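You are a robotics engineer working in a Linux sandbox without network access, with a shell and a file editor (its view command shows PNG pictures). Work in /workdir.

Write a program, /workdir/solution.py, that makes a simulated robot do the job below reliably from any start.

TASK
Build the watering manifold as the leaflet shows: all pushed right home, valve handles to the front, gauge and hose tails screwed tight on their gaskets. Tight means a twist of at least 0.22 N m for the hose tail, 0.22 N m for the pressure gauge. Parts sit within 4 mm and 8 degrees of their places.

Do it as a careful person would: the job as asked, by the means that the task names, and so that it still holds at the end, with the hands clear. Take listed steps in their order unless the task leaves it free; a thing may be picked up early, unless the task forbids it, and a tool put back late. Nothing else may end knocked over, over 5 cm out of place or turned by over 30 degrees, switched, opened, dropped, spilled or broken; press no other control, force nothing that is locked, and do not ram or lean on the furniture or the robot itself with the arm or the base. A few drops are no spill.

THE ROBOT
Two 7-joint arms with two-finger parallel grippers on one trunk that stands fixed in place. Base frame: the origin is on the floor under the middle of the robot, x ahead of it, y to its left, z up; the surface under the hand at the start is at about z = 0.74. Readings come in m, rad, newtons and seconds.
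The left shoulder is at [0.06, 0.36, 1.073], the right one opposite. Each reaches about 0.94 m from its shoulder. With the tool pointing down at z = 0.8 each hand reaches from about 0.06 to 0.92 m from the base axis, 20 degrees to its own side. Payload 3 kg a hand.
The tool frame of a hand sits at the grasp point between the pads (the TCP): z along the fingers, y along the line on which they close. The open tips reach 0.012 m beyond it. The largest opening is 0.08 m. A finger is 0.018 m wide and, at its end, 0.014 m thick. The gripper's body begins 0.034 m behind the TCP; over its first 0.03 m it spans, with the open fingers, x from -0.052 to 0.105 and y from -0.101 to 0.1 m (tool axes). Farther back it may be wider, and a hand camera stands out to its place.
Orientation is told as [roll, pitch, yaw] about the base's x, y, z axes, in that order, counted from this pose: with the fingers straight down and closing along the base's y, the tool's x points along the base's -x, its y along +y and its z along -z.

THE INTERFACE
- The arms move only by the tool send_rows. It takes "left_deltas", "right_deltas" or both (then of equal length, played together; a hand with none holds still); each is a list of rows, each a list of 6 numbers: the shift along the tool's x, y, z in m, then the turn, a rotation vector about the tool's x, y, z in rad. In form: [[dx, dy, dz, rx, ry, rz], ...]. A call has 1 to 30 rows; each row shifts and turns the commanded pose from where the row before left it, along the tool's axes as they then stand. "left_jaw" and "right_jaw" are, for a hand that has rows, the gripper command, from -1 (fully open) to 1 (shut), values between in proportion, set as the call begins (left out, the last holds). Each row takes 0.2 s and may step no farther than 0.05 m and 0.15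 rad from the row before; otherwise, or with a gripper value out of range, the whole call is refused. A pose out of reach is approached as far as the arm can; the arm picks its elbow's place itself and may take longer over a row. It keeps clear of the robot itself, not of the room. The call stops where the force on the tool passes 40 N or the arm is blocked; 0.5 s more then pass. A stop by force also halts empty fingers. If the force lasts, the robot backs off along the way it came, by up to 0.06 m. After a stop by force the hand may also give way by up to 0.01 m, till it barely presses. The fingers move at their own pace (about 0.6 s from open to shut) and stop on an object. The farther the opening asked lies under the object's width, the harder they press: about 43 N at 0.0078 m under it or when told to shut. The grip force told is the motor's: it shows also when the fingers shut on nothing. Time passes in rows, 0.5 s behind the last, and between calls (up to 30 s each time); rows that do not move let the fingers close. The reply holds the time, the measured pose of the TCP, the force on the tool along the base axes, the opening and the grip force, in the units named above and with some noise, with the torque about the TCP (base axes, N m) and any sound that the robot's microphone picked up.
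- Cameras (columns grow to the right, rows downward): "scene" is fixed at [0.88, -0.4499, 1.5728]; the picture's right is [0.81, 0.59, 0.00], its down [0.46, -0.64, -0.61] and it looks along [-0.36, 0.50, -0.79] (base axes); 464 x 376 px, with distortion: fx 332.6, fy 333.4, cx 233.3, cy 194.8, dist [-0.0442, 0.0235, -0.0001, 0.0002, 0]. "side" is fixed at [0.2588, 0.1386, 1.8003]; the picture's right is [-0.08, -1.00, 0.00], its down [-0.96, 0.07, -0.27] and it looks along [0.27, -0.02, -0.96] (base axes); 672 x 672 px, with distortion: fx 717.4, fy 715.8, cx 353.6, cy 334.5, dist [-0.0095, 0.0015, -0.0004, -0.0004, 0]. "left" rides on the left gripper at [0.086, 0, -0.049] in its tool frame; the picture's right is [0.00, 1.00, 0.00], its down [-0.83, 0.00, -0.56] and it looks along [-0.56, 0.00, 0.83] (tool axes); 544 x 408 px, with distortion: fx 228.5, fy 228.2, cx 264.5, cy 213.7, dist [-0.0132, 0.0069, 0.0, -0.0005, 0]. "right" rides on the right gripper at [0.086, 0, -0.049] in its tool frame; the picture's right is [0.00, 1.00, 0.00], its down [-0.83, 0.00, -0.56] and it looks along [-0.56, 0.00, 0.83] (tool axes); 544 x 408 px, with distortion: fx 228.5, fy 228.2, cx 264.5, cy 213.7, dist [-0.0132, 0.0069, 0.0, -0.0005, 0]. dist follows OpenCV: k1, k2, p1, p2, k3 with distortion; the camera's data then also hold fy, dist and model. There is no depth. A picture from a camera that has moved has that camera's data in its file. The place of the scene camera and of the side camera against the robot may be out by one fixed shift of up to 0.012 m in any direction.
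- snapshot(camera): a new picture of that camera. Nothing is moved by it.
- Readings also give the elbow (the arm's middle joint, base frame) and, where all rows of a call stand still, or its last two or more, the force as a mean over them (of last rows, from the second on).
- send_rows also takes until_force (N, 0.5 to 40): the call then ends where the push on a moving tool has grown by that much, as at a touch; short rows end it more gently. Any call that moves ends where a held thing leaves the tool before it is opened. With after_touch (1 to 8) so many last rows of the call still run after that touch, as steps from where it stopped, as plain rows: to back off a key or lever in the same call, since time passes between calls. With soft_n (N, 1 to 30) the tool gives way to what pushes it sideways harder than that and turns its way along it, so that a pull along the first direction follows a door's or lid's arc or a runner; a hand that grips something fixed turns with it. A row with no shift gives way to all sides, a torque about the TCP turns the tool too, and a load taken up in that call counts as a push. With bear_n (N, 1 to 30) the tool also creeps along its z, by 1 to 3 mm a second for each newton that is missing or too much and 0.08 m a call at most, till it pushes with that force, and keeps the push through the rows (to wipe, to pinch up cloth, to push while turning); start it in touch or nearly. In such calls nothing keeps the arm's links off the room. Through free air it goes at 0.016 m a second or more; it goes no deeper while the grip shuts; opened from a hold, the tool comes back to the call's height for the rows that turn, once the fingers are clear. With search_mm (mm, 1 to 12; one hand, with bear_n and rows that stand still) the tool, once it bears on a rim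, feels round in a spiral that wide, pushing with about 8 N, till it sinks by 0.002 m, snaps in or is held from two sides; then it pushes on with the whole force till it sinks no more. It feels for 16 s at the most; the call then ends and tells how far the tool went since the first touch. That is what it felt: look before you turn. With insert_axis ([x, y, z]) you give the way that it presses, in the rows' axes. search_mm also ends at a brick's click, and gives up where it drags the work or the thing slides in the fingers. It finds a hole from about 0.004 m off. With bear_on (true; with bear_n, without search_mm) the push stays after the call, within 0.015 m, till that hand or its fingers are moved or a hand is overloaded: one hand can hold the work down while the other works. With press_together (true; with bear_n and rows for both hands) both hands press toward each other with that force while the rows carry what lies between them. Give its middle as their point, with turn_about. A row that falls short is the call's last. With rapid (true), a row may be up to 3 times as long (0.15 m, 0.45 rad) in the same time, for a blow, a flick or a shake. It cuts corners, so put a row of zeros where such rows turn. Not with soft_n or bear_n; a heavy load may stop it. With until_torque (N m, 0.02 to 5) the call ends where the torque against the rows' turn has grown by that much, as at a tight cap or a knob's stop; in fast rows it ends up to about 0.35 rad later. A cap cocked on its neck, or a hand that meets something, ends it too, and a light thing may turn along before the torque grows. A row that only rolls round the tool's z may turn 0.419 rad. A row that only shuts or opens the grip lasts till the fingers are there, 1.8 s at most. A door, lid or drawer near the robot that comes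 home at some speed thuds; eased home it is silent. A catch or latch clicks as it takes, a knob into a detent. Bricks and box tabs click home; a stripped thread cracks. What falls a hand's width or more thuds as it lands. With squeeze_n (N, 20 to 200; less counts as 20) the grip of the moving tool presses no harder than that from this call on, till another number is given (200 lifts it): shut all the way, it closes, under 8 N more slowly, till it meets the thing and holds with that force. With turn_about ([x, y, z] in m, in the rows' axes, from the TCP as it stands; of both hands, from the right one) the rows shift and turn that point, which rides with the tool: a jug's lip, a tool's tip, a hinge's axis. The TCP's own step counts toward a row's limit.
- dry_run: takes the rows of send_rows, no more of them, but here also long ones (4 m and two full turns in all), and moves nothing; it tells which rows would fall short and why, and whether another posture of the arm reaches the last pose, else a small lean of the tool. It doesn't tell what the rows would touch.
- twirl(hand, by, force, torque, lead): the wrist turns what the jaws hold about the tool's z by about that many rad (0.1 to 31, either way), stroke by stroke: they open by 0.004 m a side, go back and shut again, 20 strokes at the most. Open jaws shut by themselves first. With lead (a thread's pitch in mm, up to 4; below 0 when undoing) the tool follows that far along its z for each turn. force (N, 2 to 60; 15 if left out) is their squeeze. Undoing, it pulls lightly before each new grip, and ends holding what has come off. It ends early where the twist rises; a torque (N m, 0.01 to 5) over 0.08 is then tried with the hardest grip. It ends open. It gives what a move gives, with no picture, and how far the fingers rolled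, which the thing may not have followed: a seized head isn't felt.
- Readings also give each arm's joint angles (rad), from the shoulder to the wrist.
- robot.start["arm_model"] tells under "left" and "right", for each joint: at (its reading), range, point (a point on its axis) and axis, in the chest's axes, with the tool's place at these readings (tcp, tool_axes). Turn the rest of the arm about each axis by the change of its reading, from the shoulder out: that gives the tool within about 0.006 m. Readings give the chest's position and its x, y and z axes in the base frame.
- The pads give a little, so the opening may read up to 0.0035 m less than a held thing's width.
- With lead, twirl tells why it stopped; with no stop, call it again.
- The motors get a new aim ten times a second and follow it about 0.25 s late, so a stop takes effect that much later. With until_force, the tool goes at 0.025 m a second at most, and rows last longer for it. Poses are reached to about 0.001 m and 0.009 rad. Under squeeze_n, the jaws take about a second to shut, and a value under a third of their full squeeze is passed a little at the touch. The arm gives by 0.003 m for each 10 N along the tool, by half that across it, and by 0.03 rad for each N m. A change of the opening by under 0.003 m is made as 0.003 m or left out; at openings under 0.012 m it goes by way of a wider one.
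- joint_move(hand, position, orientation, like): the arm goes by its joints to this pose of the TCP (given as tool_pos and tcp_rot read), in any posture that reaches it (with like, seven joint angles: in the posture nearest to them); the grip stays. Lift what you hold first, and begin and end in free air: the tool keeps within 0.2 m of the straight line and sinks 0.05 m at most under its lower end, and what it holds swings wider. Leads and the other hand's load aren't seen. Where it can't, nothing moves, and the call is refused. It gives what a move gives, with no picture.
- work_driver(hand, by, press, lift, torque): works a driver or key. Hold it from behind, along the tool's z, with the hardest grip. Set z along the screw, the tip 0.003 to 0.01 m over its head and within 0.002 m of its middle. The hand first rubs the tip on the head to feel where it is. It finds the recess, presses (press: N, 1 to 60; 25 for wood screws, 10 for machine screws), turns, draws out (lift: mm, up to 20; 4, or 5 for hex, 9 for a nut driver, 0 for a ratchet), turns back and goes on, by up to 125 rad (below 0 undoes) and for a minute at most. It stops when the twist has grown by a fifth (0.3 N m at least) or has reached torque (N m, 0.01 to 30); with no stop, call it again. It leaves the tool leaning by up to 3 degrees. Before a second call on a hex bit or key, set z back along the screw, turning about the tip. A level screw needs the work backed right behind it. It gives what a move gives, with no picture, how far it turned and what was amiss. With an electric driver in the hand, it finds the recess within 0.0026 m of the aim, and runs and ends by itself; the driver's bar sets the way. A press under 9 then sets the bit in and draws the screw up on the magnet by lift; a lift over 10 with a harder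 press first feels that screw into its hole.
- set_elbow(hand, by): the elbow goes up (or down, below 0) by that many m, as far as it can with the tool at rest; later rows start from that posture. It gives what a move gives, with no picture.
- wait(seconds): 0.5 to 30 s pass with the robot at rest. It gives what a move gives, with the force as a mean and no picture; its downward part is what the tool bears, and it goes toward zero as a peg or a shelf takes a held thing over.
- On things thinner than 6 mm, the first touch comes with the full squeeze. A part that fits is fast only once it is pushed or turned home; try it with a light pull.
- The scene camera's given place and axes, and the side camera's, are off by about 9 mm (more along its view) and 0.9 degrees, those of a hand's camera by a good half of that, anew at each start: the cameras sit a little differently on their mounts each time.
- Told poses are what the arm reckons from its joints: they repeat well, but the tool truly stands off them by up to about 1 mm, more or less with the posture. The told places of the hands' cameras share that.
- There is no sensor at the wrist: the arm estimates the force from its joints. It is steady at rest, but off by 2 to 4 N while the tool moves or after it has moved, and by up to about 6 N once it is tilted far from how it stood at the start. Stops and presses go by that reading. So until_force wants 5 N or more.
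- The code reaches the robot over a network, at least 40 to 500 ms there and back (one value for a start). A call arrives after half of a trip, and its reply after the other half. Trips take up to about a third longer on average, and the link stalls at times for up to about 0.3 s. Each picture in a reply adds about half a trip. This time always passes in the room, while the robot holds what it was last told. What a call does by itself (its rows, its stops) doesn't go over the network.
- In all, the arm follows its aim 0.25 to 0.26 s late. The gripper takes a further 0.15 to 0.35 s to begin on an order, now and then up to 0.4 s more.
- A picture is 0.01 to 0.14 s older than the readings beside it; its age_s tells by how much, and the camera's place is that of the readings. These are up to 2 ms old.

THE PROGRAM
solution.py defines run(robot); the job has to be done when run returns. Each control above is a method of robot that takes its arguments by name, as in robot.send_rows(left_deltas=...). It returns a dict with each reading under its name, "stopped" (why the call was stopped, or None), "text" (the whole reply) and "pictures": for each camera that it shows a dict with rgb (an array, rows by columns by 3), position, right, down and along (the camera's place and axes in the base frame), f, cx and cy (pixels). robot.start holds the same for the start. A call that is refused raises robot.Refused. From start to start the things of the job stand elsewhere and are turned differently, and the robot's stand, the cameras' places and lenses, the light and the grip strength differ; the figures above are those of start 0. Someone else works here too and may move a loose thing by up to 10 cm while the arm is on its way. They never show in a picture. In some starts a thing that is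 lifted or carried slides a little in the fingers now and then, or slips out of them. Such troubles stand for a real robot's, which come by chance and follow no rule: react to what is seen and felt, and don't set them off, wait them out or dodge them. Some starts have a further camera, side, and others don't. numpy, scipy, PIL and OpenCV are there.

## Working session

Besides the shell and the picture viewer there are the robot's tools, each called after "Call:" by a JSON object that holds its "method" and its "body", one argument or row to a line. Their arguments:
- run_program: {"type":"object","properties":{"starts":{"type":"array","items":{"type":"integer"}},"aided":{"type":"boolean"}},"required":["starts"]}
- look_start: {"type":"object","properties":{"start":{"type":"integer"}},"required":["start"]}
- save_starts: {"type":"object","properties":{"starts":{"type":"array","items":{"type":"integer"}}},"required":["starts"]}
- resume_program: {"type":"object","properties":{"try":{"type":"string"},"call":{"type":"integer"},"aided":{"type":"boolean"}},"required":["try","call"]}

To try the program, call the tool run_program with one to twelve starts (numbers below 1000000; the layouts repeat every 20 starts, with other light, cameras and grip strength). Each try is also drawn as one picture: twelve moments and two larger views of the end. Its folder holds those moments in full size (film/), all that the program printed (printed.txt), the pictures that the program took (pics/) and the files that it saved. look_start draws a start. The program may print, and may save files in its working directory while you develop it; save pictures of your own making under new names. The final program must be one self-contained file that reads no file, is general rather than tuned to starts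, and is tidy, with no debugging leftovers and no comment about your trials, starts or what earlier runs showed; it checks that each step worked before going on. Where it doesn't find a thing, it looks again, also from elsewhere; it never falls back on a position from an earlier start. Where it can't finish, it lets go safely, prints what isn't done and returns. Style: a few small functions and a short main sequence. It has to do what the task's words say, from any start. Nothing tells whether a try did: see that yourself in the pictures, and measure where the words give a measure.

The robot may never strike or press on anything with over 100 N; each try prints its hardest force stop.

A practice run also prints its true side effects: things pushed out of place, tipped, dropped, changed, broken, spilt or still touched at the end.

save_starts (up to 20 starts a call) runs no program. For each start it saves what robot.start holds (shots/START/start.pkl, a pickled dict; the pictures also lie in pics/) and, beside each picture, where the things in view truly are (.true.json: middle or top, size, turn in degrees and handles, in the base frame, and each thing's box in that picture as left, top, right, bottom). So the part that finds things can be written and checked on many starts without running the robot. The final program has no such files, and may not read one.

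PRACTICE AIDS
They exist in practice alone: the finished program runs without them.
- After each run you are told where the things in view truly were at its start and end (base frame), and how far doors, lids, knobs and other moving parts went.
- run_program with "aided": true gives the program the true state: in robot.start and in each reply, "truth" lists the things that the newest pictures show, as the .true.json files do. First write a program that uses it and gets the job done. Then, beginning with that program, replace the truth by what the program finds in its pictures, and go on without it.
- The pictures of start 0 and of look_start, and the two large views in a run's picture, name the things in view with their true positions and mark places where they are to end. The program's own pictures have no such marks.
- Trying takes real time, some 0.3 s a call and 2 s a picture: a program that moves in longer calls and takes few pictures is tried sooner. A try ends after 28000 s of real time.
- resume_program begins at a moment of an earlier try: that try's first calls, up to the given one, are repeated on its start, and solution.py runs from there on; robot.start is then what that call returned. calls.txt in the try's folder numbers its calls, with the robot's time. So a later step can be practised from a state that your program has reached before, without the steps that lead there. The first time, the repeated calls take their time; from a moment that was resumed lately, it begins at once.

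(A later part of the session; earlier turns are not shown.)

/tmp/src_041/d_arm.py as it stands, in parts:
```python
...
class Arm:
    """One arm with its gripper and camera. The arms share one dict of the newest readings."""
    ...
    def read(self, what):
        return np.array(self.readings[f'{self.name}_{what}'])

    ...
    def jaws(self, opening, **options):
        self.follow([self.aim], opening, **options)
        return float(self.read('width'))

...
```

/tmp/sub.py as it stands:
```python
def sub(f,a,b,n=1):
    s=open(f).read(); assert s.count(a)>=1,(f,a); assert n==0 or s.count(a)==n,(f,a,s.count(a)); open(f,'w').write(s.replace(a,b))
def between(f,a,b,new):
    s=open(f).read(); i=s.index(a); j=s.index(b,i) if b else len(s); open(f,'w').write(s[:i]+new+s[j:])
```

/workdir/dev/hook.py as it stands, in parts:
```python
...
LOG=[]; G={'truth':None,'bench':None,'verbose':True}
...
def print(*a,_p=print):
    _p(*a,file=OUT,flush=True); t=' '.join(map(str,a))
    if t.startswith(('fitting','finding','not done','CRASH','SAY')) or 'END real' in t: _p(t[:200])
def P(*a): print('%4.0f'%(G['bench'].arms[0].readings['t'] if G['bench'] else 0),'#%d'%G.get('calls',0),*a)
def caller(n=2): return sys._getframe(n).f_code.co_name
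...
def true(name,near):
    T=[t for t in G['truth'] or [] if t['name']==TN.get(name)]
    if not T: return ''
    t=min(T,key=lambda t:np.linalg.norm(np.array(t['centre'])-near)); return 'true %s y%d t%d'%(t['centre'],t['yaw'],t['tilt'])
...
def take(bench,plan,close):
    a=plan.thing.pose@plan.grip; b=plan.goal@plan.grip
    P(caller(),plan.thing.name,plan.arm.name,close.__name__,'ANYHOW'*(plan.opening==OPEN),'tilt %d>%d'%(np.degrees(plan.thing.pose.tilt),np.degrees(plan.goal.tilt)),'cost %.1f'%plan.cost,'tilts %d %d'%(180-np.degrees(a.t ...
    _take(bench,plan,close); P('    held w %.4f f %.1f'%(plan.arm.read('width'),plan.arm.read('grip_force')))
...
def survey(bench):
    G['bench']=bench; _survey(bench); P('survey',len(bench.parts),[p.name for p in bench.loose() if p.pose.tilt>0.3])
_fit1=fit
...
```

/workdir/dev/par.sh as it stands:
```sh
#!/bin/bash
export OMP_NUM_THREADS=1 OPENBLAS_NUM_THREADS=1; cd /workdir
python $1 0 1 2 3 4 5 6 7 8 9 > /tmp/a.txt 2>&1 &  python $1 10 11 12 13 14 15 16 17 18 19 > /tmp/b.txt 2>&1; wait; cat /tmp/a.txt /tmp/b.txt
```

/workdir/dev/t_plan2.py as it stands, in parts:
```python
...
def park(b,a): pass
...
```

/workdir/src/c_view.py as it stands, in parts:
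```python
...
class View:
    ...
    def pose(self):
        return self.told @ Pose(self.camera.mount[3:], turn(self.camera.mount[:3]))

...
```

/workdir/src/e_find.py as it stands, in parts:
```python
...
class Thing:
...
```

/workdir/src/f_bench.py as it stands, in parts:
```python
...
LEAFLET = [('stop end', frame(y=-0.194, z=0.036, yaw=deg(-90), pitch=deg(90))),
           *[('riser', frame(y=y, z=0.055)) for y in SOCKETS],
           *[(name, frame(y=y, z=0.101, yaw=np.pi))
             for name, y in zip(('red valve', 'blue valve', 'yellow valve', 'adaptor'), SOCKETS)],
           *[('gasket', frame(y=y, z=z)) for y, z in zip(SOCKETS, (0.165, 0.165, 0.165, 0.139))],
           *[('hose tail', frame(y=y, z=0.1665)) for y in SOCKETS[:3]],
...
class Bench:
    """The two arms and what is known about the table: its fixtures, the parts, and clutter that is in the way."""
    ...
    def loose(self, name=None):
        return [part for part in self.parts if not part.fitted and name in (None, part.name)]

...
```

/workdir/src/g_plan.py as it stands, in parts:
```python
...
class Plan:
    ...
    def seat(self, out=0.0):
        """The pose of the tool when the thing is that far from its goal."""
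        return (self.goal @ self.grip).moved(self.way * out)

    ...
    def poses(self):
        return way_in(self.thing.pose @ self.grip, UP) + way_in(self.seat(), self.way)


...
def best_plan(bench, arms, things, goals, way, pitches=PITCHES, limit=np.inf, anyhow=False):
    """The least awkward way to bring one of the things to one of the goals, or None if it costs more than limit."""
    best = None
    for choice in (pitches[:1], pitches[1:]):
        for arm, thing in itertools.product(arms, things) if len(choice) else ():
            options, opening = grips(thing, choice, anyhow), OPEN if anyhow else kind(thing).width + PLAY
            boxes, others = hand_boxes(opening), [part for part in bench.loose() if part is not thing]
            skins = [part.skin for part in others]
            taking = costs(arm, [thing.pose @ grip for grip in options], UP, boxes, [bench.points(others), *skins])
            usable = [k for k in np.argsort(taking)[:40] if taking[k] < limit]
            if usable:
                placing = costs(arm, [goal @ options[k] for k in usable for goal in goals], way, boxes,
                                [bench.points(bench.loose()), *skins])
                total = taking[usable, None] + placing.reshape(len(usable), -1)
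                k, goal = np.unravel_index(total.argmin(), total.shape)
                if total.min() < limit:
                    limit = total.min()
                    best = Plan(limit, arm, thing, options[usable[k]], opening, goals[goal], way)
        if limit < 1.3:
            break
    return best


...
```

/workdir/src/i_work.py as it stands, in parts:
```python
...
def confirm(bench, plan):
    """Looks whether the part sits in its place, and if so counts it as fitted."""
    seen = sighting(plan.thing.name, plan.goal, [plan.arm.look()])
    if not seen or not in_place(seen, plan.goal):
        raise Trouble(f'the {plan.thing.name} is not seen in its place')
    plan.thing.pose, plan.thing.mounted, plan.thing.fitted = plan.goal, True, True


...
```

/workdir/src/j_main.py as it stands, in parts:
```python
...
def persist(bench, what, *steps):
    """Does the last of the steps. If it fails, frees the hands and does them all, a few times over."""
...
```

```bash
cd /workdir; python - <<'P'
exec(open('/tmp/sub.py').read())
sub('src/g_plan.py',"np.argsort(taking)[:40]","np.argsort(taking)[:10 if anyhow else None]")
P
dev/par.sh dev/t_plan2.py | sed 's/ ri:.*H0.3(0,65) ho//' | cut -c1-250
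cat > dev/drop.py <<'E'
DROP={'rng':None,'left':None,'done':set(),'n':0}
_follow=Arm.follow
def follow(s,poses,opening=None,**o):
    plan=s.load
    if plan and DROP['left'] is not None and DROP['plan'] is plan and not plan.thing.mounted:
        for k,p in enumerate(poses):
            prev=poses[k-1] if k else s.aim; phase=DROP['phase']; d=np.linalg.norm((p.pos-plan.seat().pos)[:2]); up=p.pos[2]-(plan.thing.pose@plan.grip).pos[2]
            hit=up>DROP['left'] if phase==0 else (up>0.05 and d<DROP['left']) if phase==1 else d<0.002 and up>0.03
            if hit:
                DROP['left']=None
                if k: _follow(s,poses[:k],opening,**o)
                _follow(s,poses[k:k+3],min(float(s.read('width'))+0.012,0.08)); s.jaws(0); s.readings['stopped']='TEST DROP'; P('SAY DROP',plan.thing.name,'phase',phase,s.pose.pos*1000); return False
    return _follow(s,poses,opening,**o)
Arm.follow=follow
_take2=take
def take(bench,plan,close):
    if DROP['rng'] is None: DROP['rng']=np.random.default_rng(int(bench.fixtures[0].pose.pos[0]*1e6)%10000+SEED)
    step=sum(p.fitted for p in bench.parts); r=DROP['rng']; DROP['left']=None
    if caller()!='shift_aside' and step not in DROP['done']:
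        DROP['done'].add(step)
        if r.random()<RATE(step):
            ph=r.choice(3,p=[0.45,0.35,0.2]); DROP.update(phase=ph,plan=plan,left=r.uniform(0.03,0.13) if ph==0 else r.uniform(0.1,0.9)*np.linalg.norm((plan.thing.pose.pos-plan.goal.pos)[:2]))
    G['who']=caller(); _take2(bench,plan,close)
_fit2=fit
def fit(bench,name,place):
    try: _fit2(bench,name,place)
    except Trouble as t:
        P('SAY GIVEUP',t); GAVE.append(place.pos[1])
        if name=='stop end':
            bench.parts=[p for p in bench.parts if p.name!=name]+[Thing(name,bench.fixtures[0].pose@place,True,True)]
GAVE=[]
def main(robot):
    bench=Bench(robot); G['bench']=bench; persist(bench,'finding the parts',lambda:survey(bench))
    for name,place in LEAFLET[:LAST]:
        if place.pos[1] not in GAVE: fit(bench,name,place)
    for arm in bench.arms: park(bench,arm)
E
python - <<'P'
exec(open('/tmp/sub.py').read())
f='/workdir/dev/hook.py'
sub(f,"P(caller(),plan.thing.name,plan.arm.name,close","P(G.pop('who',None) or caller(),plan.thing.name,plan.arm.name,close")
sub(f,"[p.name for p in bench.loose() if p.pose.tilt>0.3])","['%s %s t%d %s'%(p.name,p.middle*1000,np.degrees(p.pose.tilt),true(p.name,p.middle)) for p in bench.loose() if p.pose.tilt>0.03 or abs(p.pose.pos[2]-(0.7607 if p.name=='gasket' else 0.74))>0.001],'v%d'%(len(LOG)-10))")
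sub(f,"if t.startswith(('fitting','finding','not done','CRASH','SAY')) or 'END real' in t: _p(t[:200])","if t.startswith(('not done','CRASH')) or 'END real' in t or 'GIVEUP' in t: _p(t[:200])")
P
echo "SEED=0; LAST=17; RATE=lambda step:0.45" > /tmp/cfg.py; dev/build.sh dev/hook.py dev/drop.py /tmp/cfg.py
```

```text
 0 ASIDE[hose tail l0.3 t0 [ 0.42 -0.28]] st:r2.0(54/37):r0.5 H1.5(15,77) ga:l0.3 20s
 1 ASIDE[gauge l0.3 t0 [0.46 0.2 ]] st:r2.0(55/35):l0.5 H0.3(0,65) ASIDE[hose tail r0.3 t112 [ 0.43 -0.18]] ASIDE[hose tail l1.8(54/31) t25 [ 0.43 -0.29]] ho:l0.5 H0.3(0,65) ASIDE[hose tail l1.8(55/31) t25 [ 0.49 -0.15]] ho:l0.5 H1.5(15,77) ga:l0.3 2
 2 ASIDE[gauge r0.3 t0 [0.32 0.04]] st:r2.2(27/63):l0.5 H0.3(0,65) ASIDE[hose tail l2.0(55/31) t25 [0.37 0.17]] ho:r0.5 H1.5(14,77) ga:r0.3 21s
 3 ASIDE[gauge r0.4 t0 [ 0.46 -0.25]] st:r2.1(54/37):l0.5 H1.6(25,77) ga:l0.3 21s
 4 ASIDE[stop end l0.9 t0 [ 0.41 -0.28]] st:r2.0(54/35):l0.5 H0.3(0,65) ASIDE[hose tail r0.3 t112 [0.37 0.  ]] ASIDE[hose tail l1.8(54/31) t25 [ 0.41 -0.27]] ho:l0.5 H0.3(0,65) ASIDE[hose tail l2.0(55/31) t25 [0.38 0.02]] ho:l0.5 H1.5(15,77) ga:l0.3 
 5 st:r2.2(27/63):l0.6 H0.3(0,65) ASIDE[hose tail l2.1(41/33) t36 [0.27 0.01]] ho:r0.5 H1.5(14,77) ga:l0.3 21s
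 6 ASIDE[gauge r0.3 t0 [0.38 0.09]] ASIDE[adaptor r0.4 t0 [0.49 0.15]] st:r1.9(27/63):r0.5 H0.3(0,65) ASIDE[hose tail l2.0(55/31) t25 [0.47 0.19]] ho:r0.5 H1.6(34,77) ga:l0.3 21s
 7 ASIDE[adaptor r0.3 t0 [0.32 0.06]] st:r3.5(27/63):l0.6 H0.3(0,65) ASIDE[hose tail l2.0(55/31) t25 [0.32 0.07]] ho:r0.5 H1.6(25,77) ga:l0.3 22s
 8 ASIDE[gauge l0.3 t0 [ 0.38 -0.31]] st:r2.0(54/35) ri:l0.3 ri:l0.4 ri:r0.4 ri:l0.9 re:l0.5 bl:l0.6 ye:l1.3(15/15) ad:r0.3 ga:l1.7 ga:r1.7 ga:r1.7 ga:r1.4 H0.3(0,65) ASIDE[hose tail r0.2 t0 [ 0.42 -0.13]] ho:l0.5 H0.3(0,65) ASIDE[hose tail l1.9(54/3
 9 ASIDE[gauge r0.8 t0 [ 0.42 -0.28]] st:r2.3(27/63):r0.5 H1.5(15,77) ga:r0.8 19s
10 ASIDE[gauge r0.4 t0 [0.38 0.21]] ASIDE[adaptor l0.7(15/15) t0 [ 0.36 -0.33]] st:r2.0(27/63):l0.6 H1.5(15,77) ga:r0.3 20s
11 st:r2.0(54/35):l0.5 H0.3(0,65) ASIDE[hose tail l1.6 t112 [ 0.4  -0.14]] ASIDE[hose tail r2.0(27/59) t25 [ 0.42 -0.29]] ho:l0.6 H0.3(0,65) ASIDE[hose tail r1.8(14/60) t36 [ 0.38 -0.12]] ho:l0.5 H1.5(14,77) ga:l0.3 29s
12 ASIDE[gauge r0.3 t0 [0.42 0.3 ]] st:r2.0(54/37):r0.5 H0.3(0,65) ASIDE[hose tail r2.0(27/59) t25 [0.42 0.01]] ho:r0.5 H1.5(14,77) ga:r0.3 20s
13 ASIDE[gauge l0.5 t0 [ 0.36 -0.32]] st:r2.0(54/37):r0.5 H0.3(0,65) ASIDE[hose tail l2.0(15/60) t36 [ 0.33 -0.14]] ho:l0.5 H1.5(14,77) ga:l0.3 22s
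14 ASIDE[gauge r0.3 t0 [0.4  0.24]] st:r2.4(55/37):l0.6 H1.6(35,77) ga:r0.3 21s
15 ASIDE[adaptor l0.3 t0 [ 0.32 -0.28]] st:r2.0(27/62):l0.5 H0.3(0,65) ASIDE[hose tail l1.8(55/31) t25 [ 0.42 -0.28]] ho:l0.5 H1.8(59,77) ga:r0.4 21s
16 ASIDE[adaptor l0.3 t0 [ 0.37 -0.1 ]] st:r2.0(54/35):l0.5 H0.3(0,65) ASIDE[hose tail l2.0(55/31) t25 [ 0.37 -0.09]] ho:l0.5 H1.5(14,77) ga:l0.3 22s
17 st:r2.3(54/37):l0.6 H0.3(0,65) ASIDE[hose tail l1.9(54/31) t25 [ 0.39 -0.18]] ho:l0.5 H1.5(14,77) ga:r0.3 19s
18 st:r2.6(54/35):l0.6 H0.3(0,65) ASIDE[hose tail r1.9(54/31) t25 [0.34 0.1 ]] ho:r0.4 H1.7(44,77) ga:r0.3 19s
19 ASIDE[adaptor l0.3 t0 [ 0.29 -0.1 ]] st:r2.1(54/37):r0.5 H0.3(0,65) ASIDE[hose tail l1.8(54/31) t25 [ 0.4  -0.21]] ho:l0.5 H1.5(14,77) ga:l0.3 19s
```

Call:
{"method": "run_program", "body": {
  "starts": [1,4,8,11],
  "aided": true
}}

```text
start 1: the program ran to its end; ended at 3615 s after 1878 calls; force stops 0; side effects: mf adaptor on the floor; picture: runs/043_start1/film.png
truly, at the start (base frame, m): white riser middle [0.579, 0.435, 0.775], turned 105.0 degrees; red outlet valve middle [0.803, 0.438, 0.778], turned -119.0 degrees; black gasket middle [0.554, 0.276, 0.761], turned -90.0 degrees; white riser middle [0.756, 0.289, 0.775], turned -179.0 degrees; blue outlet valve middle [0.592, 0.489, 0.778], turned 92.0 degrees; black gasket middle [0.554, 0.211, 0.761], turned -90.0 degrees; white riser middle [0.412, 0.27, 0.775], turned -59.0 degrees; yellow outlet valve middle [0.458, 0.36, 0.778], turned 144.0 degrees; black gasket middle [0.554, 0.146, 0.761], turned -90.0 degrees; white riser middle [0.539, 0.358, 0.775], turned -54.0 degrees; threaded adaptor middle [0.569, -0.05, 0.765], turned -144.0 degrees; black gasket middle [0.555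, 0.081, 0.761], turned -90.0 degrees; grey stop end middle [0.458, -0.097, 0.754], turned 175.0 degrees; hose tail middle [0.464, 0.116, 0.761], turned -121.0 degrees; hose tail middle [0.467, 0.042, 0.754], turned -85.0 degrees; hose tail middle [0.564, -0.121, 0.754], turned 31.0 degrees
truly, at the end (base frame, m): white riser middle [0.668, 0.198, 0.83], turned 45.0 degrees; red outlet valve middle [0.657, 0.293, 0.879], turned -91.0 degrees; black gasket middle [0.668, 0.292, 0.905], turned -143.0 degrees; white riser middle [0.668, 0.103, 0.83], turned 60.0 degrees; blue outlet valve middle [0.658, 0.198, 0.879], turned -91.0 degrees; black gasket middle [0.436, -0.239, 0.758], turned -102.0 degrees; white riser middle [0.668, 0.007, 0.83], turned -75.0 degrees; yellow outlet valve middle [0.657, 0.103, 0.879], turned -90.0 degrees; black gasket middle [0.668, 0.103, 0.905], turned -103.0 degrees; white riser middle [0.668, 0.292, 0.83], turned -75.0 degrees; threaded adaptor middle [-0.121, -0.646, 0.019], turned -32.0 degrees; black gasket middle [0.668, 0.197, 0.905], turned -118.0 degrees; grey stop end middle [0.668, -0.058, 0.776], turned 0.0 degrees; hose tail middle [0.668, 0.293, 0.928], turned -33.0 degrees; hose tail middle [0.668, 0.197, 0.928], turned 147.0 degrees; hose tail middle [0.668, 0.103, 0.928], turned 5.0 degrees
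1562 #798 SAY GIVEUP fitting the adaptor
3615 #1878 END real 3848

start 4: the program ran to its end; ended at 4010 s after 2115 calls; force stops 0; side effects: none; picture: runs/043_start4/film.png
truly, at the start (base frame, m): white riser middle [0.624, 0.365, 0.775], turned 35.0 degrees; red outlet valve middle [0.714, 0.268, 0.778], turned 163.0 degrees; black gasket middle [0.52, 0.236, 0.761], turned -88.0 degrees; white riser middle [0.755, 0.092, 0.775], turned -179.0 degrees; blue outlet valve middle [0.692, 0.377, 0.778], turned 166.0 degrees; black gasket middle [0.523, 0.171, 0.761], turned -88.0 degrees; white riser middle [0.393, 0.142, 0.775], turned -83.0 degrees; yellow outlet valve middle [0.417, 0.23, 0.778], turned -86.0 degrees; black gasket middle [0.525, 0.106, 0.761], turned -88.0 degrees; white riser middle [0.46, 0.317, 0.775], turned 35.0 degrees; threaded adaptor middle [0.356, 0.065, 0.765], turned -55.0 degrees; black gasket middle [0.528, 0.041, 0.761], turned -88.0 degrees; grey stop end middle [0.729, 0.031, 0.754], turned 69.0 degrees; hose tail middle [0.449, 0.064, 0.761], turned -100.0 degrees; hose tail middle [0.517, -0.079, 0.754], turned 7.0 degrees; hose tail middle [0.365, -0.111, 0.754], turned -162.0 degrees
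truly, at the end (base frame, m): white riser middle [0.618, 0.242, 0.83], turned -1.0 degrees; red outlet valve middle [0.607, 0.242, 0.879], turned -91.0 degrees; black gasket middle [0.531, 0.214, 0.758], turned 123.0 degrees; white riser middle [0.618, -0.042, 0.83], turned -60.0 degrees; blue outlet valve middle [0.607, 0.147, 0.879], turned -90.0 degrees; black gasket middle [0.618, 0.242, 0.905], turned -76.0 degrees; white riser middle [0.618, 0.147, 0.83], turned -97.0 degrees; yellow outlet valve middle [0.607, 0.052, 0.879], turned -87.0 degrees; black gasket middle [0.543, 0.205, 0.75], turned -28.0 degrees; white riser middle [0.618, 0.052, 0.83], turned 0.0 degrees; threaded adaptor middle [0.618, -0.042, 0.866], turned -54.0 degrees; black gasket middle [0.54, 0.051, 0.759], turned -35.0 degrees; grey stop end middle [0.618, -0.109, 0.776], turned 180.0 degrees; hose tail middle [0.618, 0.242, 0.928], turned -100.0 degrees; hose tail middle [0.517, -0.079, 0.754], turned 7.0 degrees; hose tail middle [0.365, -0.111, 0.754], turned -162.0 degrees
2639 #1474 SAY GIVEUP fitting the gasket
3262 #1775 SAY GIVEUP fitting the gasket
3824 #2054 SAY GIVEUP fitting the gasket
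4010 #2115 END real 3819

start 8: the program ran to its end; ended at 4512 s after 2956 calls; force stops 1, the hardest at 40 N; side effects: none; picture: runs/043_start8/film.png
truly, at the start (base frame, m): white riser middle [0.395, 0.488, 0.775], turned 111.0 degrees; red outlet valve middle [0.581, 0.393, 0.778], turned -91.0 degrees; black gasket middle [0.394, 0.26, 0.761], turned -86.0 degrees; white riser middle [0.27, 0.3, 0.775], turned 148.0 degrees; blue outlet valve middle [0.576, 0.477, 0.778], turned -126.0 degrees; black gasket middle [0.399, 0.196, 0.761], turned -86.0 degrees; white riser middle [0.583, 0.053, 0.775], turned 68.0 degrees; yellow outlet valve middle [0.385, 0.386, 0.778], turned -112.0 degrees; black gasket middle [0.404, 0.131, 0.761], turned -86.0 degrees; white riser middle [0.615, 0.206, 0.775], turned 164.0 degrees; threaded adaptor middle [0.426, -0.014, 0.765], turned -126.0 degrees; black gasket middle [0.409, 0.066, 0.761], turned -86.0 degrees; grey stop end middle [0.36, -0.141, 0.754], turned -18.0 degrees; hose tail middle [0.27, 0.156, 0.761], turned -77.0 degrees; hose tail middle [0.322, 0.045, 0.754], turned 81.0 degrees; hose tail middle [0.298, -0.043, 0.754], turned -73.0 degrees
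truly, at the end (base frame, m): white riser middle [0.518, 0.008, 0.83], turned 30.0 degrees; red outlet valve middle [0.507, 0.292, 0.879], turned -91.0 degrees; black gasket middle [0.518, 0.007, 0.879], turned -58.0 degrees; white riser middle [0.518, 0.198, 0.83], turned 135.0 degrees; blue outlet valve middle [0.507, 0.198, 0.879], turned -91.0 degrees; black gasket middle [0.518, 0.102, 0.905], turned -73.0 degrees; white riser middle [0.518, 0.103, 0.83], turned 90.0 degrees; yellow outlet valve middle [0.507, 0.102, 0.879], turned -90.0 degrees; black gasket middle [0.519, 0.197, 0.905], turned -64.0 degrees; white riser middle [0.518, 0.292, 0.83], turned 179.0 degrees; threaded adaptor middle [0.518, 0.008, 0.866], turned 90.0 degrees; black gasket middle [0.517, 0.292, 0.905], turned -45.0 degrees; grey stop end middle [0.518, -0.06, 0.776], turned 0.0 degrees; hose tail middle [0.518, 0.103, 0.928], turned 155.0 degrees; hose tail middle [0.518, 0.292, 0.928], turned -57.0 degrees; hose tail middle [0.518, 0.198, 0.928], turned 120.0 degrees
4512 #2955 END real 4873

start 11: the program ran to its end; ended at 5285 s after 2647 calls; force stops 1, the hardest at 40 N; side effects: mf ring on the floor; picture: runs/043_start11/film.png
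truly, at the start (base frame, m): white riser middle [0.644, 0.507, 0.775], turned 143.0 degrees; red outlet valve middle [0.713, 0.335, 0.778], turned -74.0 degrees; black gasket middle [0.5, 0.184, 0.761], turned -89.0 degrees; white riser middle [0.522, 0.523, 0.775], turned 165.0 degrees; blue outlet valve middle [0.509, 0.429, 0.778], turned -18.0 degrees; black gasket middle [0.502, 0.119, 0.761], turned -89.0 degrees; white riser middle [0.679, 0.137, 0.775], turned -122.0 degrees; yellow outlet valve middle [0.408, 0.281, 0.778], turned -87.0 degrees; black gasket middle [0.503, 0.054, 0.761], turned -89.0 degrees; white riser middle [0.45, -0.099, 0.775], turned 156.0 degrees; threaded adaptor middle [0.46, -0.199, 0.765], turned 44.0 degrees; black gasket middle [0.505, -0.011, 0.761], turned -89.0 degrees; grey stop end middle [0.66, -0.239, 0.754], turned 148.0 degrees; hose tail middle [0.426, 0.09, 0.754], turned 21.0 degrees; hose tail middle [0.537, -0.087, 0.754], turned -2.0 degrees; hose tail middle [0.374, -0.056, 0.761], turned -127.0 degrees
truly, at the end (base frame, m): white riser middle [0.618, -0.043, 0.83], turned -90.0 degrees; red outlet valve middle [0.613, 0.233, 0.879], turned -28.0 degrees; black gasket middle [0.618, 0.243, 0.905], turned -45.0 degrees; white riser middle [0.618, 0.243, 0.83], turned 30.0 degrees; blue outlet valve middle [0.607, 0.147, 0.879], turned -91.0 degrees; black gasket middle [0.638, 4.422, 0.002], turned -9.0 degrees; white riser middle [0.618, 0.147, 0.83], turned -105.0 degrees; yellow outlet valve middle [0.36, 0.262, 0.771], turned -73.0 degrees; black gasket middle [0.618, -0.044, 0.879], turned -134.0 degrees; white riser middle [0.618, 0.052, 0.83], turned 90.0 degrees; threaded adaptor middle [0.618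, -0.043, 0.866], turned 45.0 degrees; black gasket middle [0.618, 0.147, 0.905], turned -102.0 degrees; grey stop end middle [0.618, -0.109, 0.776], turned 0.0 degrees; hose tail middle [0.618, 0.147, 0.928], turned -44.0 degrees; hose tail middle [0.404, -0.295, 0.755], turned -129.0 degrees; hose tail middle [0.618, 0.243, 0.936], turned -133.0 degrees
1503 #690 SAY GIVEUP fitting the yellow valve
4320 #2312 SAY GIVEUP fitting the hose tail
5285 #2647 END real 5239
```

```bash
cd /workdir; cat > dev/ev.sh <<'E'
#!/bin/bash
# events of a run
grep -E "STEP|DROP|GIVEUP|^fitting|^finding|survey|shift_aside|40 N|USED|CRASH|NOT SEEN.*confirm|confirm.*NOT" /workdir/runs/$1/full.txt | awk '/STEP/{s=$0;next} {if(s){print s; s=""} print}' | sed -E 's/the (left|right) hand did not get there/\1/; s/; the commanded pose.*//; s/stopped in row [0-9]+ \((left|right) hand\): //; s/ +/ /g; s/yaws [-0-9]+ [-0-9]+//' | grep -v "TEST DROP" | cut -c1-${2:-210}
E
chmod +x dev/ev.sh; dev/ev.sh 043_start1 | sed -E "s/, 'hose tail \[[^']*t112[^']*'//g" | awk '!(/no adaptor/ || (/survey 16/ && n++>1))'; echo; dev/ev.sh 043_start4 | sed -E "s/, 'hose tail \[[^']*t112[^']*'//g; s/'hose tail \[[^']*t11[0-9][^']*'//g"
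```

```text
 72 #41 survey 17 ['hose tail [469.3 45.9 756.8] t112 true [0.467, 0.042, 0.754] y-85 t112'] v9
 72 #41 STEP 0 stop end
 72 #41 shift_aside gauge left grasp tilt 0>0 cost 0.3 tilts 0 0  [ 668.1 -132.2 740. ] -> [451.9 200. 741. ]
 212 #103 STEP 2 riser
 228 #115 SAY DROP riser phase 1 [668.1 196.9 959.8]
 272 #147 survey 17 ['riser [781.5 250.3 752. ] t89 true [0.779, 0.25, 0.753] y107 t90', 'hose tail [ 560.8 -121.3 756.8] t112 true [0.56
 318 #165 STEP 3 riser
 342 #177 SAY DROP riser phase 1 [588.5 170.6 960. ]
 396 #209 survey 17 ['riser [781.2 249.8 752. ] t89 true [0.779, 0.25, 0.753] y107 t90', 'hose tail [ 561.8 -121.3 756.8] t112 true [0.5
 396 #209 shift_aside riser left grasp tilt 89>89 cost 0.6 tilts 0 0  [812.1 259.6 753. ] -> [412.1 -58.1 754. ]
 444 #224 shift_aside riser right grasp tilt 89>0 cost 2.3 tilts 15 74  [412.1 -58.1 754. ] -> [ 436.5 -218.9 741. ]
 519 #267 STEP 4 riser
 519 #267 shift_aside gauge left grasp tilt 0>0 cost 0.3 tilts 0 0  [454.1 199.5 740. ] -> [416. -71.9 741. ]
 560 #281 shift_aside riser right grasp tilt 89>0 cost 2.3 tilts 0 89  [491.1 210. 753. ] -> [ 456.5 -193.1 741. ]
 669 #345 STEP 6 blue valve
 684 #357 SAY DROP blue valve phase 0 [ 580.8 488.6 1000.4]
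 730 #389 survey 16 ['hose tail [468.9 45.2 756.8] t112 '] v85
fitting the blue valve: no blue valve is in sight
 793 #421 survey 17 ['hose tail [468.9 45.5 756.8] t112 ', 'blue valve [647.7 376.3 755.5] t89 '] v97
 793 #421 shift_aside blue valve left grasp tilt 89>0 cost 3.5 tilts 55 34  [612.4 358.3 761.1] -> [438. 226.7 741. ]
fitting the blue valve: the blue valve is not seen in its place
 916 #493 survey 17 ['blue valve [660.8 211.2 878.3] t0 '] v115
 990 #532 STEP 8 adaptor
1011 #544 SAY DROP adaptor phase 0 [569.8 -49.8 893.9]
1063 #576 survey 16 ['hose tail [469.1 45.3 756.8] t112 true [0.467, 0.042, 0.754] y-85 t112'] v136
1132 #608 survey 17 ['hose tail [469.1 45.4 756.8] t112 true [0.467, 0.042, 0.754] y-85 t112', 'adaptor [609.9 25.4 757.8] t89 true [
1132 #608 shift_aside adaptor left grasp ANYHOW tilt 89>89 cost 1.9 tilts 15 15  [600.9 3.1 757.8] -> [ 437.8 -201.4 758.8]
fitting the adaptor: the adaptor is not seen where it should be
1214 #644 survey 17 ['hose tail [468.8 45.5 756.8] t112 true [0.467, 0.042, 0.754] y-85 t112', 'adaptor [611.3 30.6 757.8] t89 true [
1214 #644 shift_aside adaptor left grasp ANYHOW tilt 89>89 cost 2.3 tilts 27 27  [602.6 8.1 757.8] -> [ 438. -205.7 758.8]
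fitting the adaptor: the adaptor is not seen where it should be
1298 #680 survey 17 ['hose tail [468.8 45.3 756.8] t112 true [0.467, 0.042, 0.754] y-85 t112', 'adaptor [609.7 20.2 757.8] t89 true [
1298 #680 shift_aside adaptor left grasp ANYHOW tilt 89>89 cost 2.2 tilts 27 27  [608.5 -3.8 757.8] -> [ 442.1 -208.2 758.8]
fitting the adaptor: the adaptor is not seen where it should be
1381 #716 survey 17 ['hose tail [ 560.7 -121.4 756.8] t112 true [0.564, -0.121, 0.754] y31 t112', 'adaptor [612.3 30.5 759.7] t109 true 
1381 #716 shift_aside adaptor left grasp ANYHOW tilt 109>109 cost 2.3 tilts 27 27  [613.4 53.1 768. ] -> [ 472.8 -176.8 770.3]
fitting the adaptor: left: the held thing left the tool
1562 #798 SAY GIVEUP fitting the adaptor
1562 #798 STEP 8 gasket
fitting the gasket: the gasket could not be held lightly
2268 #1253 STEP 10 gasket
2402 #1349 SAY DROP gasket phase 1 [ 661.4 106.9 1000.4]
2453 #1385 survey 15 ['hose tail [468.9 45.5 756.8] t112 true [0.467, 0.042, 0.754] y-85 t112'] v241
2838 #1580 STEP 12 hose tail
2848 #1584 shift_aside hose tail right grasp tilt 112>25 cost 1.9 tilts 27 59  [465.4 62. 762.5] -> [424.8 169.1 748.1]
2911 #1616 SAY DROP hose tail phase 1 [ 648.9 198.8 1040.2]
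2956 #1648 survey 15 ['hose tail [ 561. -121.6 756.8] t112 true [0.564, -0.121, 0.754] y31 t112'] v263
2996 #1663 v275 held hose tail [-0.6 -0.1 0.9 -0.2] 0.58 [-0.2 -0. 0.2 -2.8] 0.73 USED true-nominal(tool) [-0.9 1. 0.5] t1 F35.0
3139 #1690 STEP 13 hose tail
3159 #1697 shift_aside hose tail right grasp tilt 112>112 cost 0.3 tilts 0 0  [ 547.7 -131.7 762.5] -> [ 488.4 -238.4 763.5]
3184 #1711 shift_aside hose tail right grasp tilt 112>25 cost 1.9 tilts 55 31  [ 488.4 -238.4 763.5] -> [421. 55.3 748.1]
3233 #1742 SAY DROP hose tail phase 1 [ 587.4 115.2 1039.3]
3284 #1774 survey 15 ['hose tail [601.2 161.4 756.8] t112 true [0.602, 0.165, 0.755] y2 t113'] v285
3299 #1777 shift_aside hose tail right grasp ANYHOW tilt 112>112 cost 1.0 tilts 15 15  [605.4 145.1 762.5] -> [440.2 143.5 763.5]
3380 #1814 survey 15 ['hose tail [426.4 152.9 756.8] t112 true [0.424, 0.156, 0.755] y58 t113'] v297
3380 #1814 shift_aside hose tail right grasp tilt 112>25 cost 1.8 tilts 55 31  [443.1 151.6 762.5] -> [418.8 265.2 748.1]

 78 #43 survey 17 [] v10
 78 #43 STEP 0 stop end
 78 #43 shift_aside stop end left grasp tilt 0>0 cost 0.4 tilts 0 0  [729.1 30.3 740. ] -> [ 415. -283.7 741. ]
 207 #104 STEP 2 riser
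 231 #115 SAY DROP riser phase 0 [461.9 317.3 924.6]
 288 #148 survey 17 ['riser [504.9 348.5 752. ] t89 true [0.508, 0.349, 0.753] y124 t90', 'hose tail [ 369.4 -112. 756.8] t112 true [0.3
 344 #174 STEP 3 riser
 369 #186 SAY DROP riser phase 1 [617.5 53.2 939.7]
 421 #218 survey 17 ['riser [505. 348.5 752. ] t89 true [0.508, 0.349, 0.753] y124 t90', 'riser [702.9 70.1 752. ] t89 true [0.707, 0.07, 0.753] y96 t90', 'hose tail [513. -77.6 756.8] t112 true [0.517, -0.079,
 421 #218 shift_aside riser left grasp tilt 89>0 cost 2.6 tilts 0 89  [478.5 329.9 753. ] -> [ 410.8 -280.2 741. ]
 520 #253 STEP 4 riser
 520 #253 shift_aside riser right grasp tilt 89>14 cost 2.8 tilts 14 90  [670.7 65.7 753. ] -> [ 411.4 -288.8 744.1]
fitting the riser: right: the held thing left the tool
 605 #297 survey 17 ['riser [710.3 62.1 753.3] t90 true [0.709, 0.063, 0.753] y93 t90', 'hose tail [ 369.3 -112.2 756.8] t112 true [0.365
 605 #297 shift_aside riser left grasp tilt 90>90 cost 1.0 tilts 14 14  [742.7 64.3 754.4] -> [ 397.9 -257. 754.1]
 654 #312 shift_aside riser right grasp tilt 90>0 cost 2.1 tilts 54 35  [ 397.9 -257. 754.1] -> [ 576.1 -233.2 741. ]
 760 #373 STEP 6 blue valve
fitting the blue valve: the blue valve is not seen in its place
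 839 #424 survey 17 ['blue valve [602.8 151.8 878.8] t0 '] v100
 961 #477 STEP 9 gasket
1195 #623 SAY DROP gasket phase 1 [ 604.4 205.5 1000. ]
1253 #663 survey 16 [] v123
fitting the gasket: the gasket is not on the spigot
1439 #783 survey 16 [] v136
fitting the gasket: left: it fell short
1542 #844 survey 16 [] v148
1672 #920 STEP 10 gasket
1871 #1048 SAY DROP gasket phase 1 [ 617.5 148.2 1020.2]
1932 #1089 survey 15 [] v162
fitting the gasket: the gasket is not on the spigot
2188 #1270 survey 15 [, 'gasket [543.5 206.8 749.8] t2 true 
fitting the gasket: the gasket cannot be shifted
2266 #1307 survey 15 [, 'gasket [543.6 206.5 749.5] t0 true 
fitting the gasket: the gasket cannot be shifted
2353 #1350 survey 15 [, 'gasket [543.3 206.8 749.7] t0 true
fitting the gasket: the gasket cannot be shifted
2443 #1389 survey 15 [, 'gasket [543.3 206.7 752. ] t0 true 
fitting the gasket: the gasket cannot be shifted
2523 #1425 survey 15 [, 'gasket [543.6 206.6 749.3] t0 true
fitting the gasket: the gasket cannot be shifted
2611 #1468 survey 15 [, 'gasket [542.9 207.3 752. ] t0 true 
fitting the gasket: the gasket cannot be shifted
2639 #1474 SAY GIVEUP fitting the gasket
2639 #1474 STEP 10 gasket
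fitting the gasket: the gasket cannot be shifted
2711 #1517 survey 15 [, 'gasket [543.8 206.4 752. ] t0 true
fitting the gasket: the gasket cannot be shifted
2796 #1558 survey 15 [, 'gasket [543.7 206.7 752. ] t0 true
fitting the gasket: the gasket cannot be shifted
2878 #1595 survey 15 [, 'gasket [542.7 207.4 752. ] t0 true
fitting the gasket: the gasket cannot be shifted
2961 #1632 survey 15 [, 'gasket [543.4 206.4 752. ] t0 true 
fitting the gasket: the gasket cannot be shifted
3044 #1671 survey 15 [, 'gasket [543.7 206.5 749.7] t3 true
fitting the gasket: the gasket cannot be shifted
3152 #1726 survey 15 [, 'gasket [543.1 207.2 752. ] t0 true 
fitting the gasket: the gasket cannot be shifted
3237 #1769 survey 15 [, 'gasket [543.5 206.5 752. ] t0 true 
fitting the gasket: the gasket cannot be shifted
3262 #1775 SAY GIVEUP fitting the gasket
3262 #1775 STEP 10 gasket
fitting the gasket: the gasket cannot be shifted
3327 #1813 survey 15 [, 'gasket [543.6 206.7 749.7] t2 '] v318
fitting the gasket: the gasket cannot be shifted
3406 #1849 survey 15 [, 'gasket [542.5 207.3 752. ] t0 '] v329
fitting the gasket: the gasket cannot be shifted
3487 #1893 survey 15 [, 'gasket [543.3 206.6 752. ] t0 '] v340
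fitting the gasket: the gasket cannot be shifted
3568 #1930 survey 15 [, 'gasket [543.7 206.5 752. ] t0 true
fitting the gasket: the gasket cannot be shifted
3644 #1968 survey 15 [, 'gasket [542.6 207.3 752. ] t0 '] v362
fitting the gasket: the gasket cannot be shifted
3723 #2012 survey 15 [, 'gasket [544. 206.4 752. ] t0 true 
fitting the gasket: the gasket cannot be shifted
3802 #2048 survey 14 [] v384
fitting the gasket: no gasket is in sight
3824 #2054 SAY GIVEUP fitting the gasket
```

```bash
cd /workdir; sed -i "s/P('survey',len(bench.parts),\['%s %s t%d %s'%(p.name,p.middle\*1000,np.degrees(p.pose.tilt),true(p.name,p.middle)) for p in bench.loose() if /P('survey',len(bench.parts),['%s %s t%d %s'%(p.name,p.middle*1000,np.degrees(p.pose.tilt),true(p.name,p.middle)) for p in bench.loose() if abs(np.degrees(p.pose.tilt)-112)>0.01 if /" dev/hook.py; F="s/(, )?'hose tail \[[^']*t11[12] [^']*'//g"; sed -i "s#| grep -v \"TEST DROP\"#| sed -E \"s/(, )?'hose tail \\\\[[^']*t11[12] [^']*'//g\" | grep -v \"TEST DROP\"#" dev/ev.sh; dev/ev.sh 043_start8 190; echo; dev/ev.sh 043_start11 190 | awk '{k=$0; sub(/^ *[0-9]+ #[0-9]+/,"",k); k=substr(k,1,28); if(c[k]++<3) print}'
```

```text
 78 #43 survey 17 [, 'riser [ 676.9 -162.9 752. ] t89 true [0.583, 0.053, 0.775] y68 t0'] v10
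 78 #43 STEP 0 stop end
 78 #43 shift_aside gauge left grasp tilt 0>0 cost 0.3 tilts 0 0  [ 513.2 -122.7 740. ] -> [ 372. -311.9 741. ]
 149 #70 SAY DROP stop end phase 0 [ 360.9 -142.6 940.1]
 199 #103 survey 17 [, 'riser [ 676.7 -163.7 752. ] t89 true [0.583, 0.053, 0.775] y68 t0', 'stop end [ 456.6 -127.7 755.5] t89 true [0.46, -0.125, 0.757] y-80 t90'] v26
fitting the stop end: the stop end is not seen in its place
 316 #156 survey 17 ['stop end [519.5 -61.3 774.8] t95 true [0.518, -0.059, 0.776] y0 t90', 'riser [ 676.7 -162.3 752. ] t89 true [0.583, 0.053, 0.775] y68 t0'] v42
 353 #169 STEP 1 riser
 371 #182 SAY DROP riser phase 1 [557.4 216.2 920.6]
 417 #214 survey 17 ['riser [592.1 230.9 750.8] t89 true [0.595, 0.232, 0.753] y159 t90', 'riser [ 677. -163.8 752. ] t89 true [0.615, 0.206, 0.775] y164 t0'] v59
 513 #267 STEP 3 riser
 513 #267 shift_aside riser left grasp ANYHOW tilt 89>89 cost 2.0 tilts 0 0  [581.2 200.3 751.4] -> [ 450.6 -146.9 754. ]
fitting the riser: left: the held thing left the tool
 602 #311 survey 17 ['riser [ 455.2 -223.8 752. ] t89 true [0.456, -0.225, 0.753] y-160 t90', 'riser [ 676.5 -162.5 752. ] t89 true [0.456, -0.225, 0.753] y-160 t90'] v81
 602 #311 shift_aside riser right grasp tilt 89>0 cost 3.4 tilts 0 89  [ 443.5 -193.5 753. ] -> [ 560.2 -177.2 741. ]
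fitting the riser: the right hand was stopped on its way: the held thing left the tool
 690 #353 survey 17 ['riser [ 474.6 -264. 752. ] t89 true [0.472, -0.263, 0.753] y103 t90', 'riser [ 676.7 -162.8 752. ] t89 true [0.472, -0.263, 0.753] y103 t90'] v95
 690 #353 shift_aside riser right grasp tilt 89>0 cost 2.4 tilts 0 89  [ 506. -256. 753.] -> [ 421.2 -160.3 741. ]
 771 #394 STEP 4 riser
 771 #394 shift_aside riser right grasp ANYHOW tilt 89>89 cost 1.4 tilts 15 15  [ 677. -195.3 753. ] -> [ 555.8 -207.4 754. ]
 784 #397 send_rows right [ 677.1 -171.7 839.5] F [-0.7, 2.1, -0.2] w 0.0797 the force on the tool passed its limit at 40 N (the readings are from after the stop) 
fitting the riser: right: the force on the tool passed its limit at 40 N (the readings are from after the stop)
 841 #429 survey 17 [] v113
 948 #492 STEP 7 yellow valve
 968 #505 SAY DROP yellow valve phase 1 [ 518.1 103. 1019.5]
1017 #537 survey 17 ['yellow valve [282.1 233.9 755.5] t89 true [0.283, 0.23, 0.758] y-83 t90'] v139
1017 #537 shift_aside yellow valve right grasp tilt 89>0 cost 3.5 tilts 0 89  [320.7 224.9 761.1] -> [ 380. -146.4 741. ]
1096 #571 STEP 8 adaptor
1121 #585 SAY DROP adaptor phase 1 [518.2 8.5 999.4]
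1175 #617 survey 17 [, 'adaptor [ 381.1 -267.4 757.8] t89 true [0.381, -0.265, 0.759] y169 t90'] v159
1175 #617 shift_aside adaptor left grasp tilt 89>0 cost 2.0 tilts 27 62  [ 376.5 -291. 757.8] -> [ 408. -143.9 741. ]
fitting the adaptor: joint_move was refused: it found no way there; nothing moved
1286 #669 survey 17 [, 'adaptor [ 379.3 -267.4 757.8] t89 true [0.38, -0.264, 0.759] y169 t90'] v173
1286 #669 shift_aside adaptor left grasp tilt 89>0 cost 1.8 tilts 54 34  [ 374.7 -291.1 757.8] -> [ 496. -235.9 741. ]
1535 #819 STEP 10 gasket
fitting the gasket: the gasket could not be held lightly
1865 #1026 survey 17 [] v193
2019 #1120 STEP 11 gasket
2171 #1217 SAY DROP gasket phase 2 [518.4 103.6 999.8]
2230 #1252 survey 17 [] v207
2593 #1477 STEP 13 hose tail
2598 #1494 shift_aside hose tail left grasp tilt 112>25 cost 2.0 tilts 27 59  [316.9 24.2 762.5] -> [ 398.4 -114.5 748.1]
2811 #1547 STEP 14 hose tail
2821 #1564 shift_aside hose tail right grasp tilt 0>0 cost 0.3 tilts 0 0  [264.4 134.7 740. ] -> [ 395.3 -110. 741. ]
2876 #1592 SAY DROP hose tail phase 1 [ 471.3 -10.2 1041. ]
2923 #1624 survey 17 [] v233
2936 #1640 shift_aside hose tail left grasp tilt 112>25 cost 1.9 tilts 54 31  [290.7 -25.8 762.5] -> [ 396.3 -106.2 748.1]
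3149 #1698 STEP 15 hose tail
fitting the hose tail: no hand can hold the yellow valve
3230 #1845 survey 17 [] v251
fitting the hose tail: no hand can hold the yellow valve
3310 #1990 survey 17 [] v263
fitting the hose tail: no hand can hold the yellow valve
3392 #2135 survey 17 [] v275
fitting the hose tail: no hand can hold the yellow valve
3475 #2280 survey 17 [] v287
fitting the hose tail: no hand can hold the yellow valve
3559 #2425 survey 17 [] v299
fitting the hose tail: no hand can hold the yellow valve
3642 #2570 survey 17 [] v311
3655 #2595 shift_aside hose tail right grasp ANYHOW tilt 112>112 cost 3.1 tilts 27 27  [459. 183. 762.5] -> [262.4 46.1 763.5]
3744 #2632 survey 17 [] v323
3744 #2632 shift_aside hose tail left grasp tilt 112>36 cost 1.7 tilts 41 33  [256.4 64.6 762.5] -> [289.9 -38.3 750.9]
fitting the hose tail: the hose tail is not where it was
3844 #2686 survey 17 [] v338
4034 #2756 STEP 16 gauge
4069 #2780 SAY DROP gauge phase 1 [ 517.5 -1.2 1039.2]
4118 #2812 survey 17 ['gauge [ 507.8 -111.2 756.5] t180 '] v356
4129 #2822 shift_aside gauge left grasp tilt 180>180 cost 1.4 tilts 0 0  [ 507.9 -111.2 784. ] -> [384. -95.9 785. ]
4185 #2836 shift_aside gauge left grasp tilt 180>93 cost 3.6 tilts 27 60  [384. -95.9 785. ] -> [285.7 -63.8 768.1]
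4223 #2851 shift_aside gauge right grasp tilt 93>0 cost 2.1 tilts 54 38  [285.7 -63.8 768.1] -> [ 376. -120.1 741. ]
fitting the gauge: the gauge is not seen where it should be
4321 #2904 survey 17 [] v375

 82 #43 survey 17 [] v10
 147 #63 STEP 1 riser
 173 #76 SAY DROP riser phase 1 [629.5 276.9 899.6]
 224 #108 survey 17 ['riser [585.6 351.3 752. ] t89 true [0.588, 0.349, 0.753] y71 t90'] v28
 277 #129 STEP 2 riser
 297 #140 SAY DROP riser phase 0 [451.3 -99.8 940.3]
 356 #172 survey 17 ['riser [589.6 348.7 752. ] t89 true [0.588, 0.349, 0.753] y71 t90', 'riser [487.7 -69.2 752. ] t89 true [0.49, -0.068, 0.753] y112 t90'] v46
 409 #193 STEP 3 riser
 409 #193 shift_aside riser left grasp tilt 89>0 cost 3.4 tilts 15 74  [620.5 339. 753. ] -> [375.7 182.8 741. ]
 462 #219 SAY DROP riser phase 0 [376.8 181.7 959.9]
 522 #251 survey 17 ['riser [487.6 -68. 750.1] t89 true [0.49, -0.068, 0.753] y112 t90', 'riser [363.1 254.4 752. ] t89 true [0.364, 0.257, 0.753] y12 t90'] v66
 522 #251 shift_aside riser left grasp ANYHOW tilt 89>89 cost 0.2 tilts 0 0  [457.8 -80.9 751. ] -> [ 404.7 -332.1 754. ]
 614 #288 survey 17 ['riser [ 397.1 -299.9 752. ] t89 true [0.397, -0.301, 0.753] y-150 t90', 'riser [363.5 254.3 752. ] t89 true [0.364, 0.257, 0.753] y12 t90'] v78
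 614 #288 shift_aside riser right grasp tilt 89>0 cost 2.1 tilts 42 47  [ 380.3 -272.2 753. ] -> [ 373.1 -164.5 741. ]
 714 #322 STEP 4 riser
 714 #322 shift_aside riser left grasp ANYHOW tilt 89>89 cost 1.4 tilts 27 27  [370.8 222.7 753. ] -> [ 362.6 -195.1 754. ]
 783 #359 survey 17 ['riser [ 374.3 -165.6 752. ] t89 true [0.376, -0.164, 0.753] y-46 t90'] v96
 943 #445 STEP 7 yellow valve
 960 #457 SAY DROP yellow valve phase 0 [ 448.8 282.1 1000.1]
1013 #489 survey 16 [] v124
fitting the yellow valve: no yellow valve is in sight
1090 #521 survey 16 [] v136
fitting the yellow valve: no yellow valve is in sight
1169 #553 survey 16 [] v148
fitting the yellow valve: no yellow valve is in sight
1248 #585 survey 16 [] v160
1332 #620 survey 16 [] v172
1405 #652 survey 16 [] v184
1477 #684 survey 16 [] v196
1503 #690 SAY GIVEUP fitting the yellow valve
1536 #710 STEP 8 gasket
fitting the gasket: the gasket could not be held lightly
1870 #916 survey 16 [] v212
2086 #1045 send_rows left [618.6 243.2 925.6] F [-0.6, 0.4, 0.2] w 0.0332 the force on the tool passed its limit at 40 N (the readings are from after the stop) {'heard': 'thud, thud'}
fitting the gasket: left: the force on the tool passed its limit at 40 N (the readings are from after the stop)
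2157 #1087 survey 15 [] v225
fitting the gasket: the gasket could not be held lightly
2519 #1297 survey 15 [] v237
2991 #1577 STEP 10 gasket
fitting the gasket: the gasket could not be held lightly
3326 #1785 survey 15 [] v253
3526 #1900 STEP 11 hose tail
3556 #1916 SAY DROP hose tail phase 2 [ 618.1 243.2 1000.1]
3605 #1948 survey 15 [] v269
3627 #1954 shift_aside hose tail left grasp tilt 112>25 cost 2.0 tilts 54 31  [560.7 657.1 762.5] -> [364.9 -33.8 748.1]
fitting the hose tail: the fingers did not close on the red valve
3772 #2041 survey 15 ['hose tail [617. 245.3 932.5] t0 true [0.618, 0.243, 0.936] y-132 t0'] v286
fitting the hose tail: the fingers did not close on the red valve
3889 #2099 survey 15 ['hose tail [617.1 245.3 932.4] t0 true [0.618, 0.243, 0.936] y-133 t0'] v300
fitting the hose tail: the hose tail cannot be shifted
3973 #2140 survey 15 ['hose tail [617.3 245.5 932.4] t0 true [0.618, 0.243, 0.936] y-133 t0'] v312
fitting the hose tail: the fingers did not close on the red valve
fitting the hose tail: the hose tail cannot be shifted
4172 #2238 survey 15 ['hose tail [616.7 245.4 932.7] t0 true [0.618, 0.243, 0.936] y-133 t0'] v338
4285 #2300 survey 15 ['hose tail [616.9 245.6 932.4] t0 true [0.618, 0.243, 0.936] y-133 t0'] v352
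fitting the hose tail: the hose tail cannot be shifted
4320 #2312 SAY GIVEUP fitting the hose tail
4320 #2312 STEP 11 hose tail
4377 #2348 survey 15 [, 'hose tail [ 934.5 -464. 767.1] t87 true [0.55, -0.089, 0.755] y-12 t113'] v364
4405 #2351 shift_aside hose tail left grasp tilt 112>36 cost 1.8 tilts 14 60  [407.2 83.1 762.5] -> [379.2 -54.7 750.9]
4635 #2412 STEP 12 gauge
4645 #2419 shift_aside hose tail left grasp ANYHOW tilt 112>112 cost 0.3 tilts 0 0  [552.2 -70.8 762.5] -> [ 428.8 -306.9 763.5]
4727 #2458 survey 14 [] v382
fitting the gauge: the gauge did not get tight
4914 #2531 survey 14 [, 'gauge [783. 227.8 756.4] t55 '] v397
4941 #2537 shift_aside gauge left grasp tilt 55>0 cost 1.3 tilts 0 55  [805.6 227. 740.7] -> [368. 135.9 741. ]
fitting the gauge: the gauge is not seen where it should be
5037 #2588 survey 15 [, 'gauge [354.5 136.3 764.9] t74 ', 'hose tail [ 934.6 -464.3 766.5] t86 true [0.404, -0.295, 0.755] y-129 t113'] v412
5065 #2594 shift_aside gauge right grasp tilt 74>0 cost 1.8 tilts 42 32  [381.1 135.2 757.8] -> [367.9 -48. 741. ]
```

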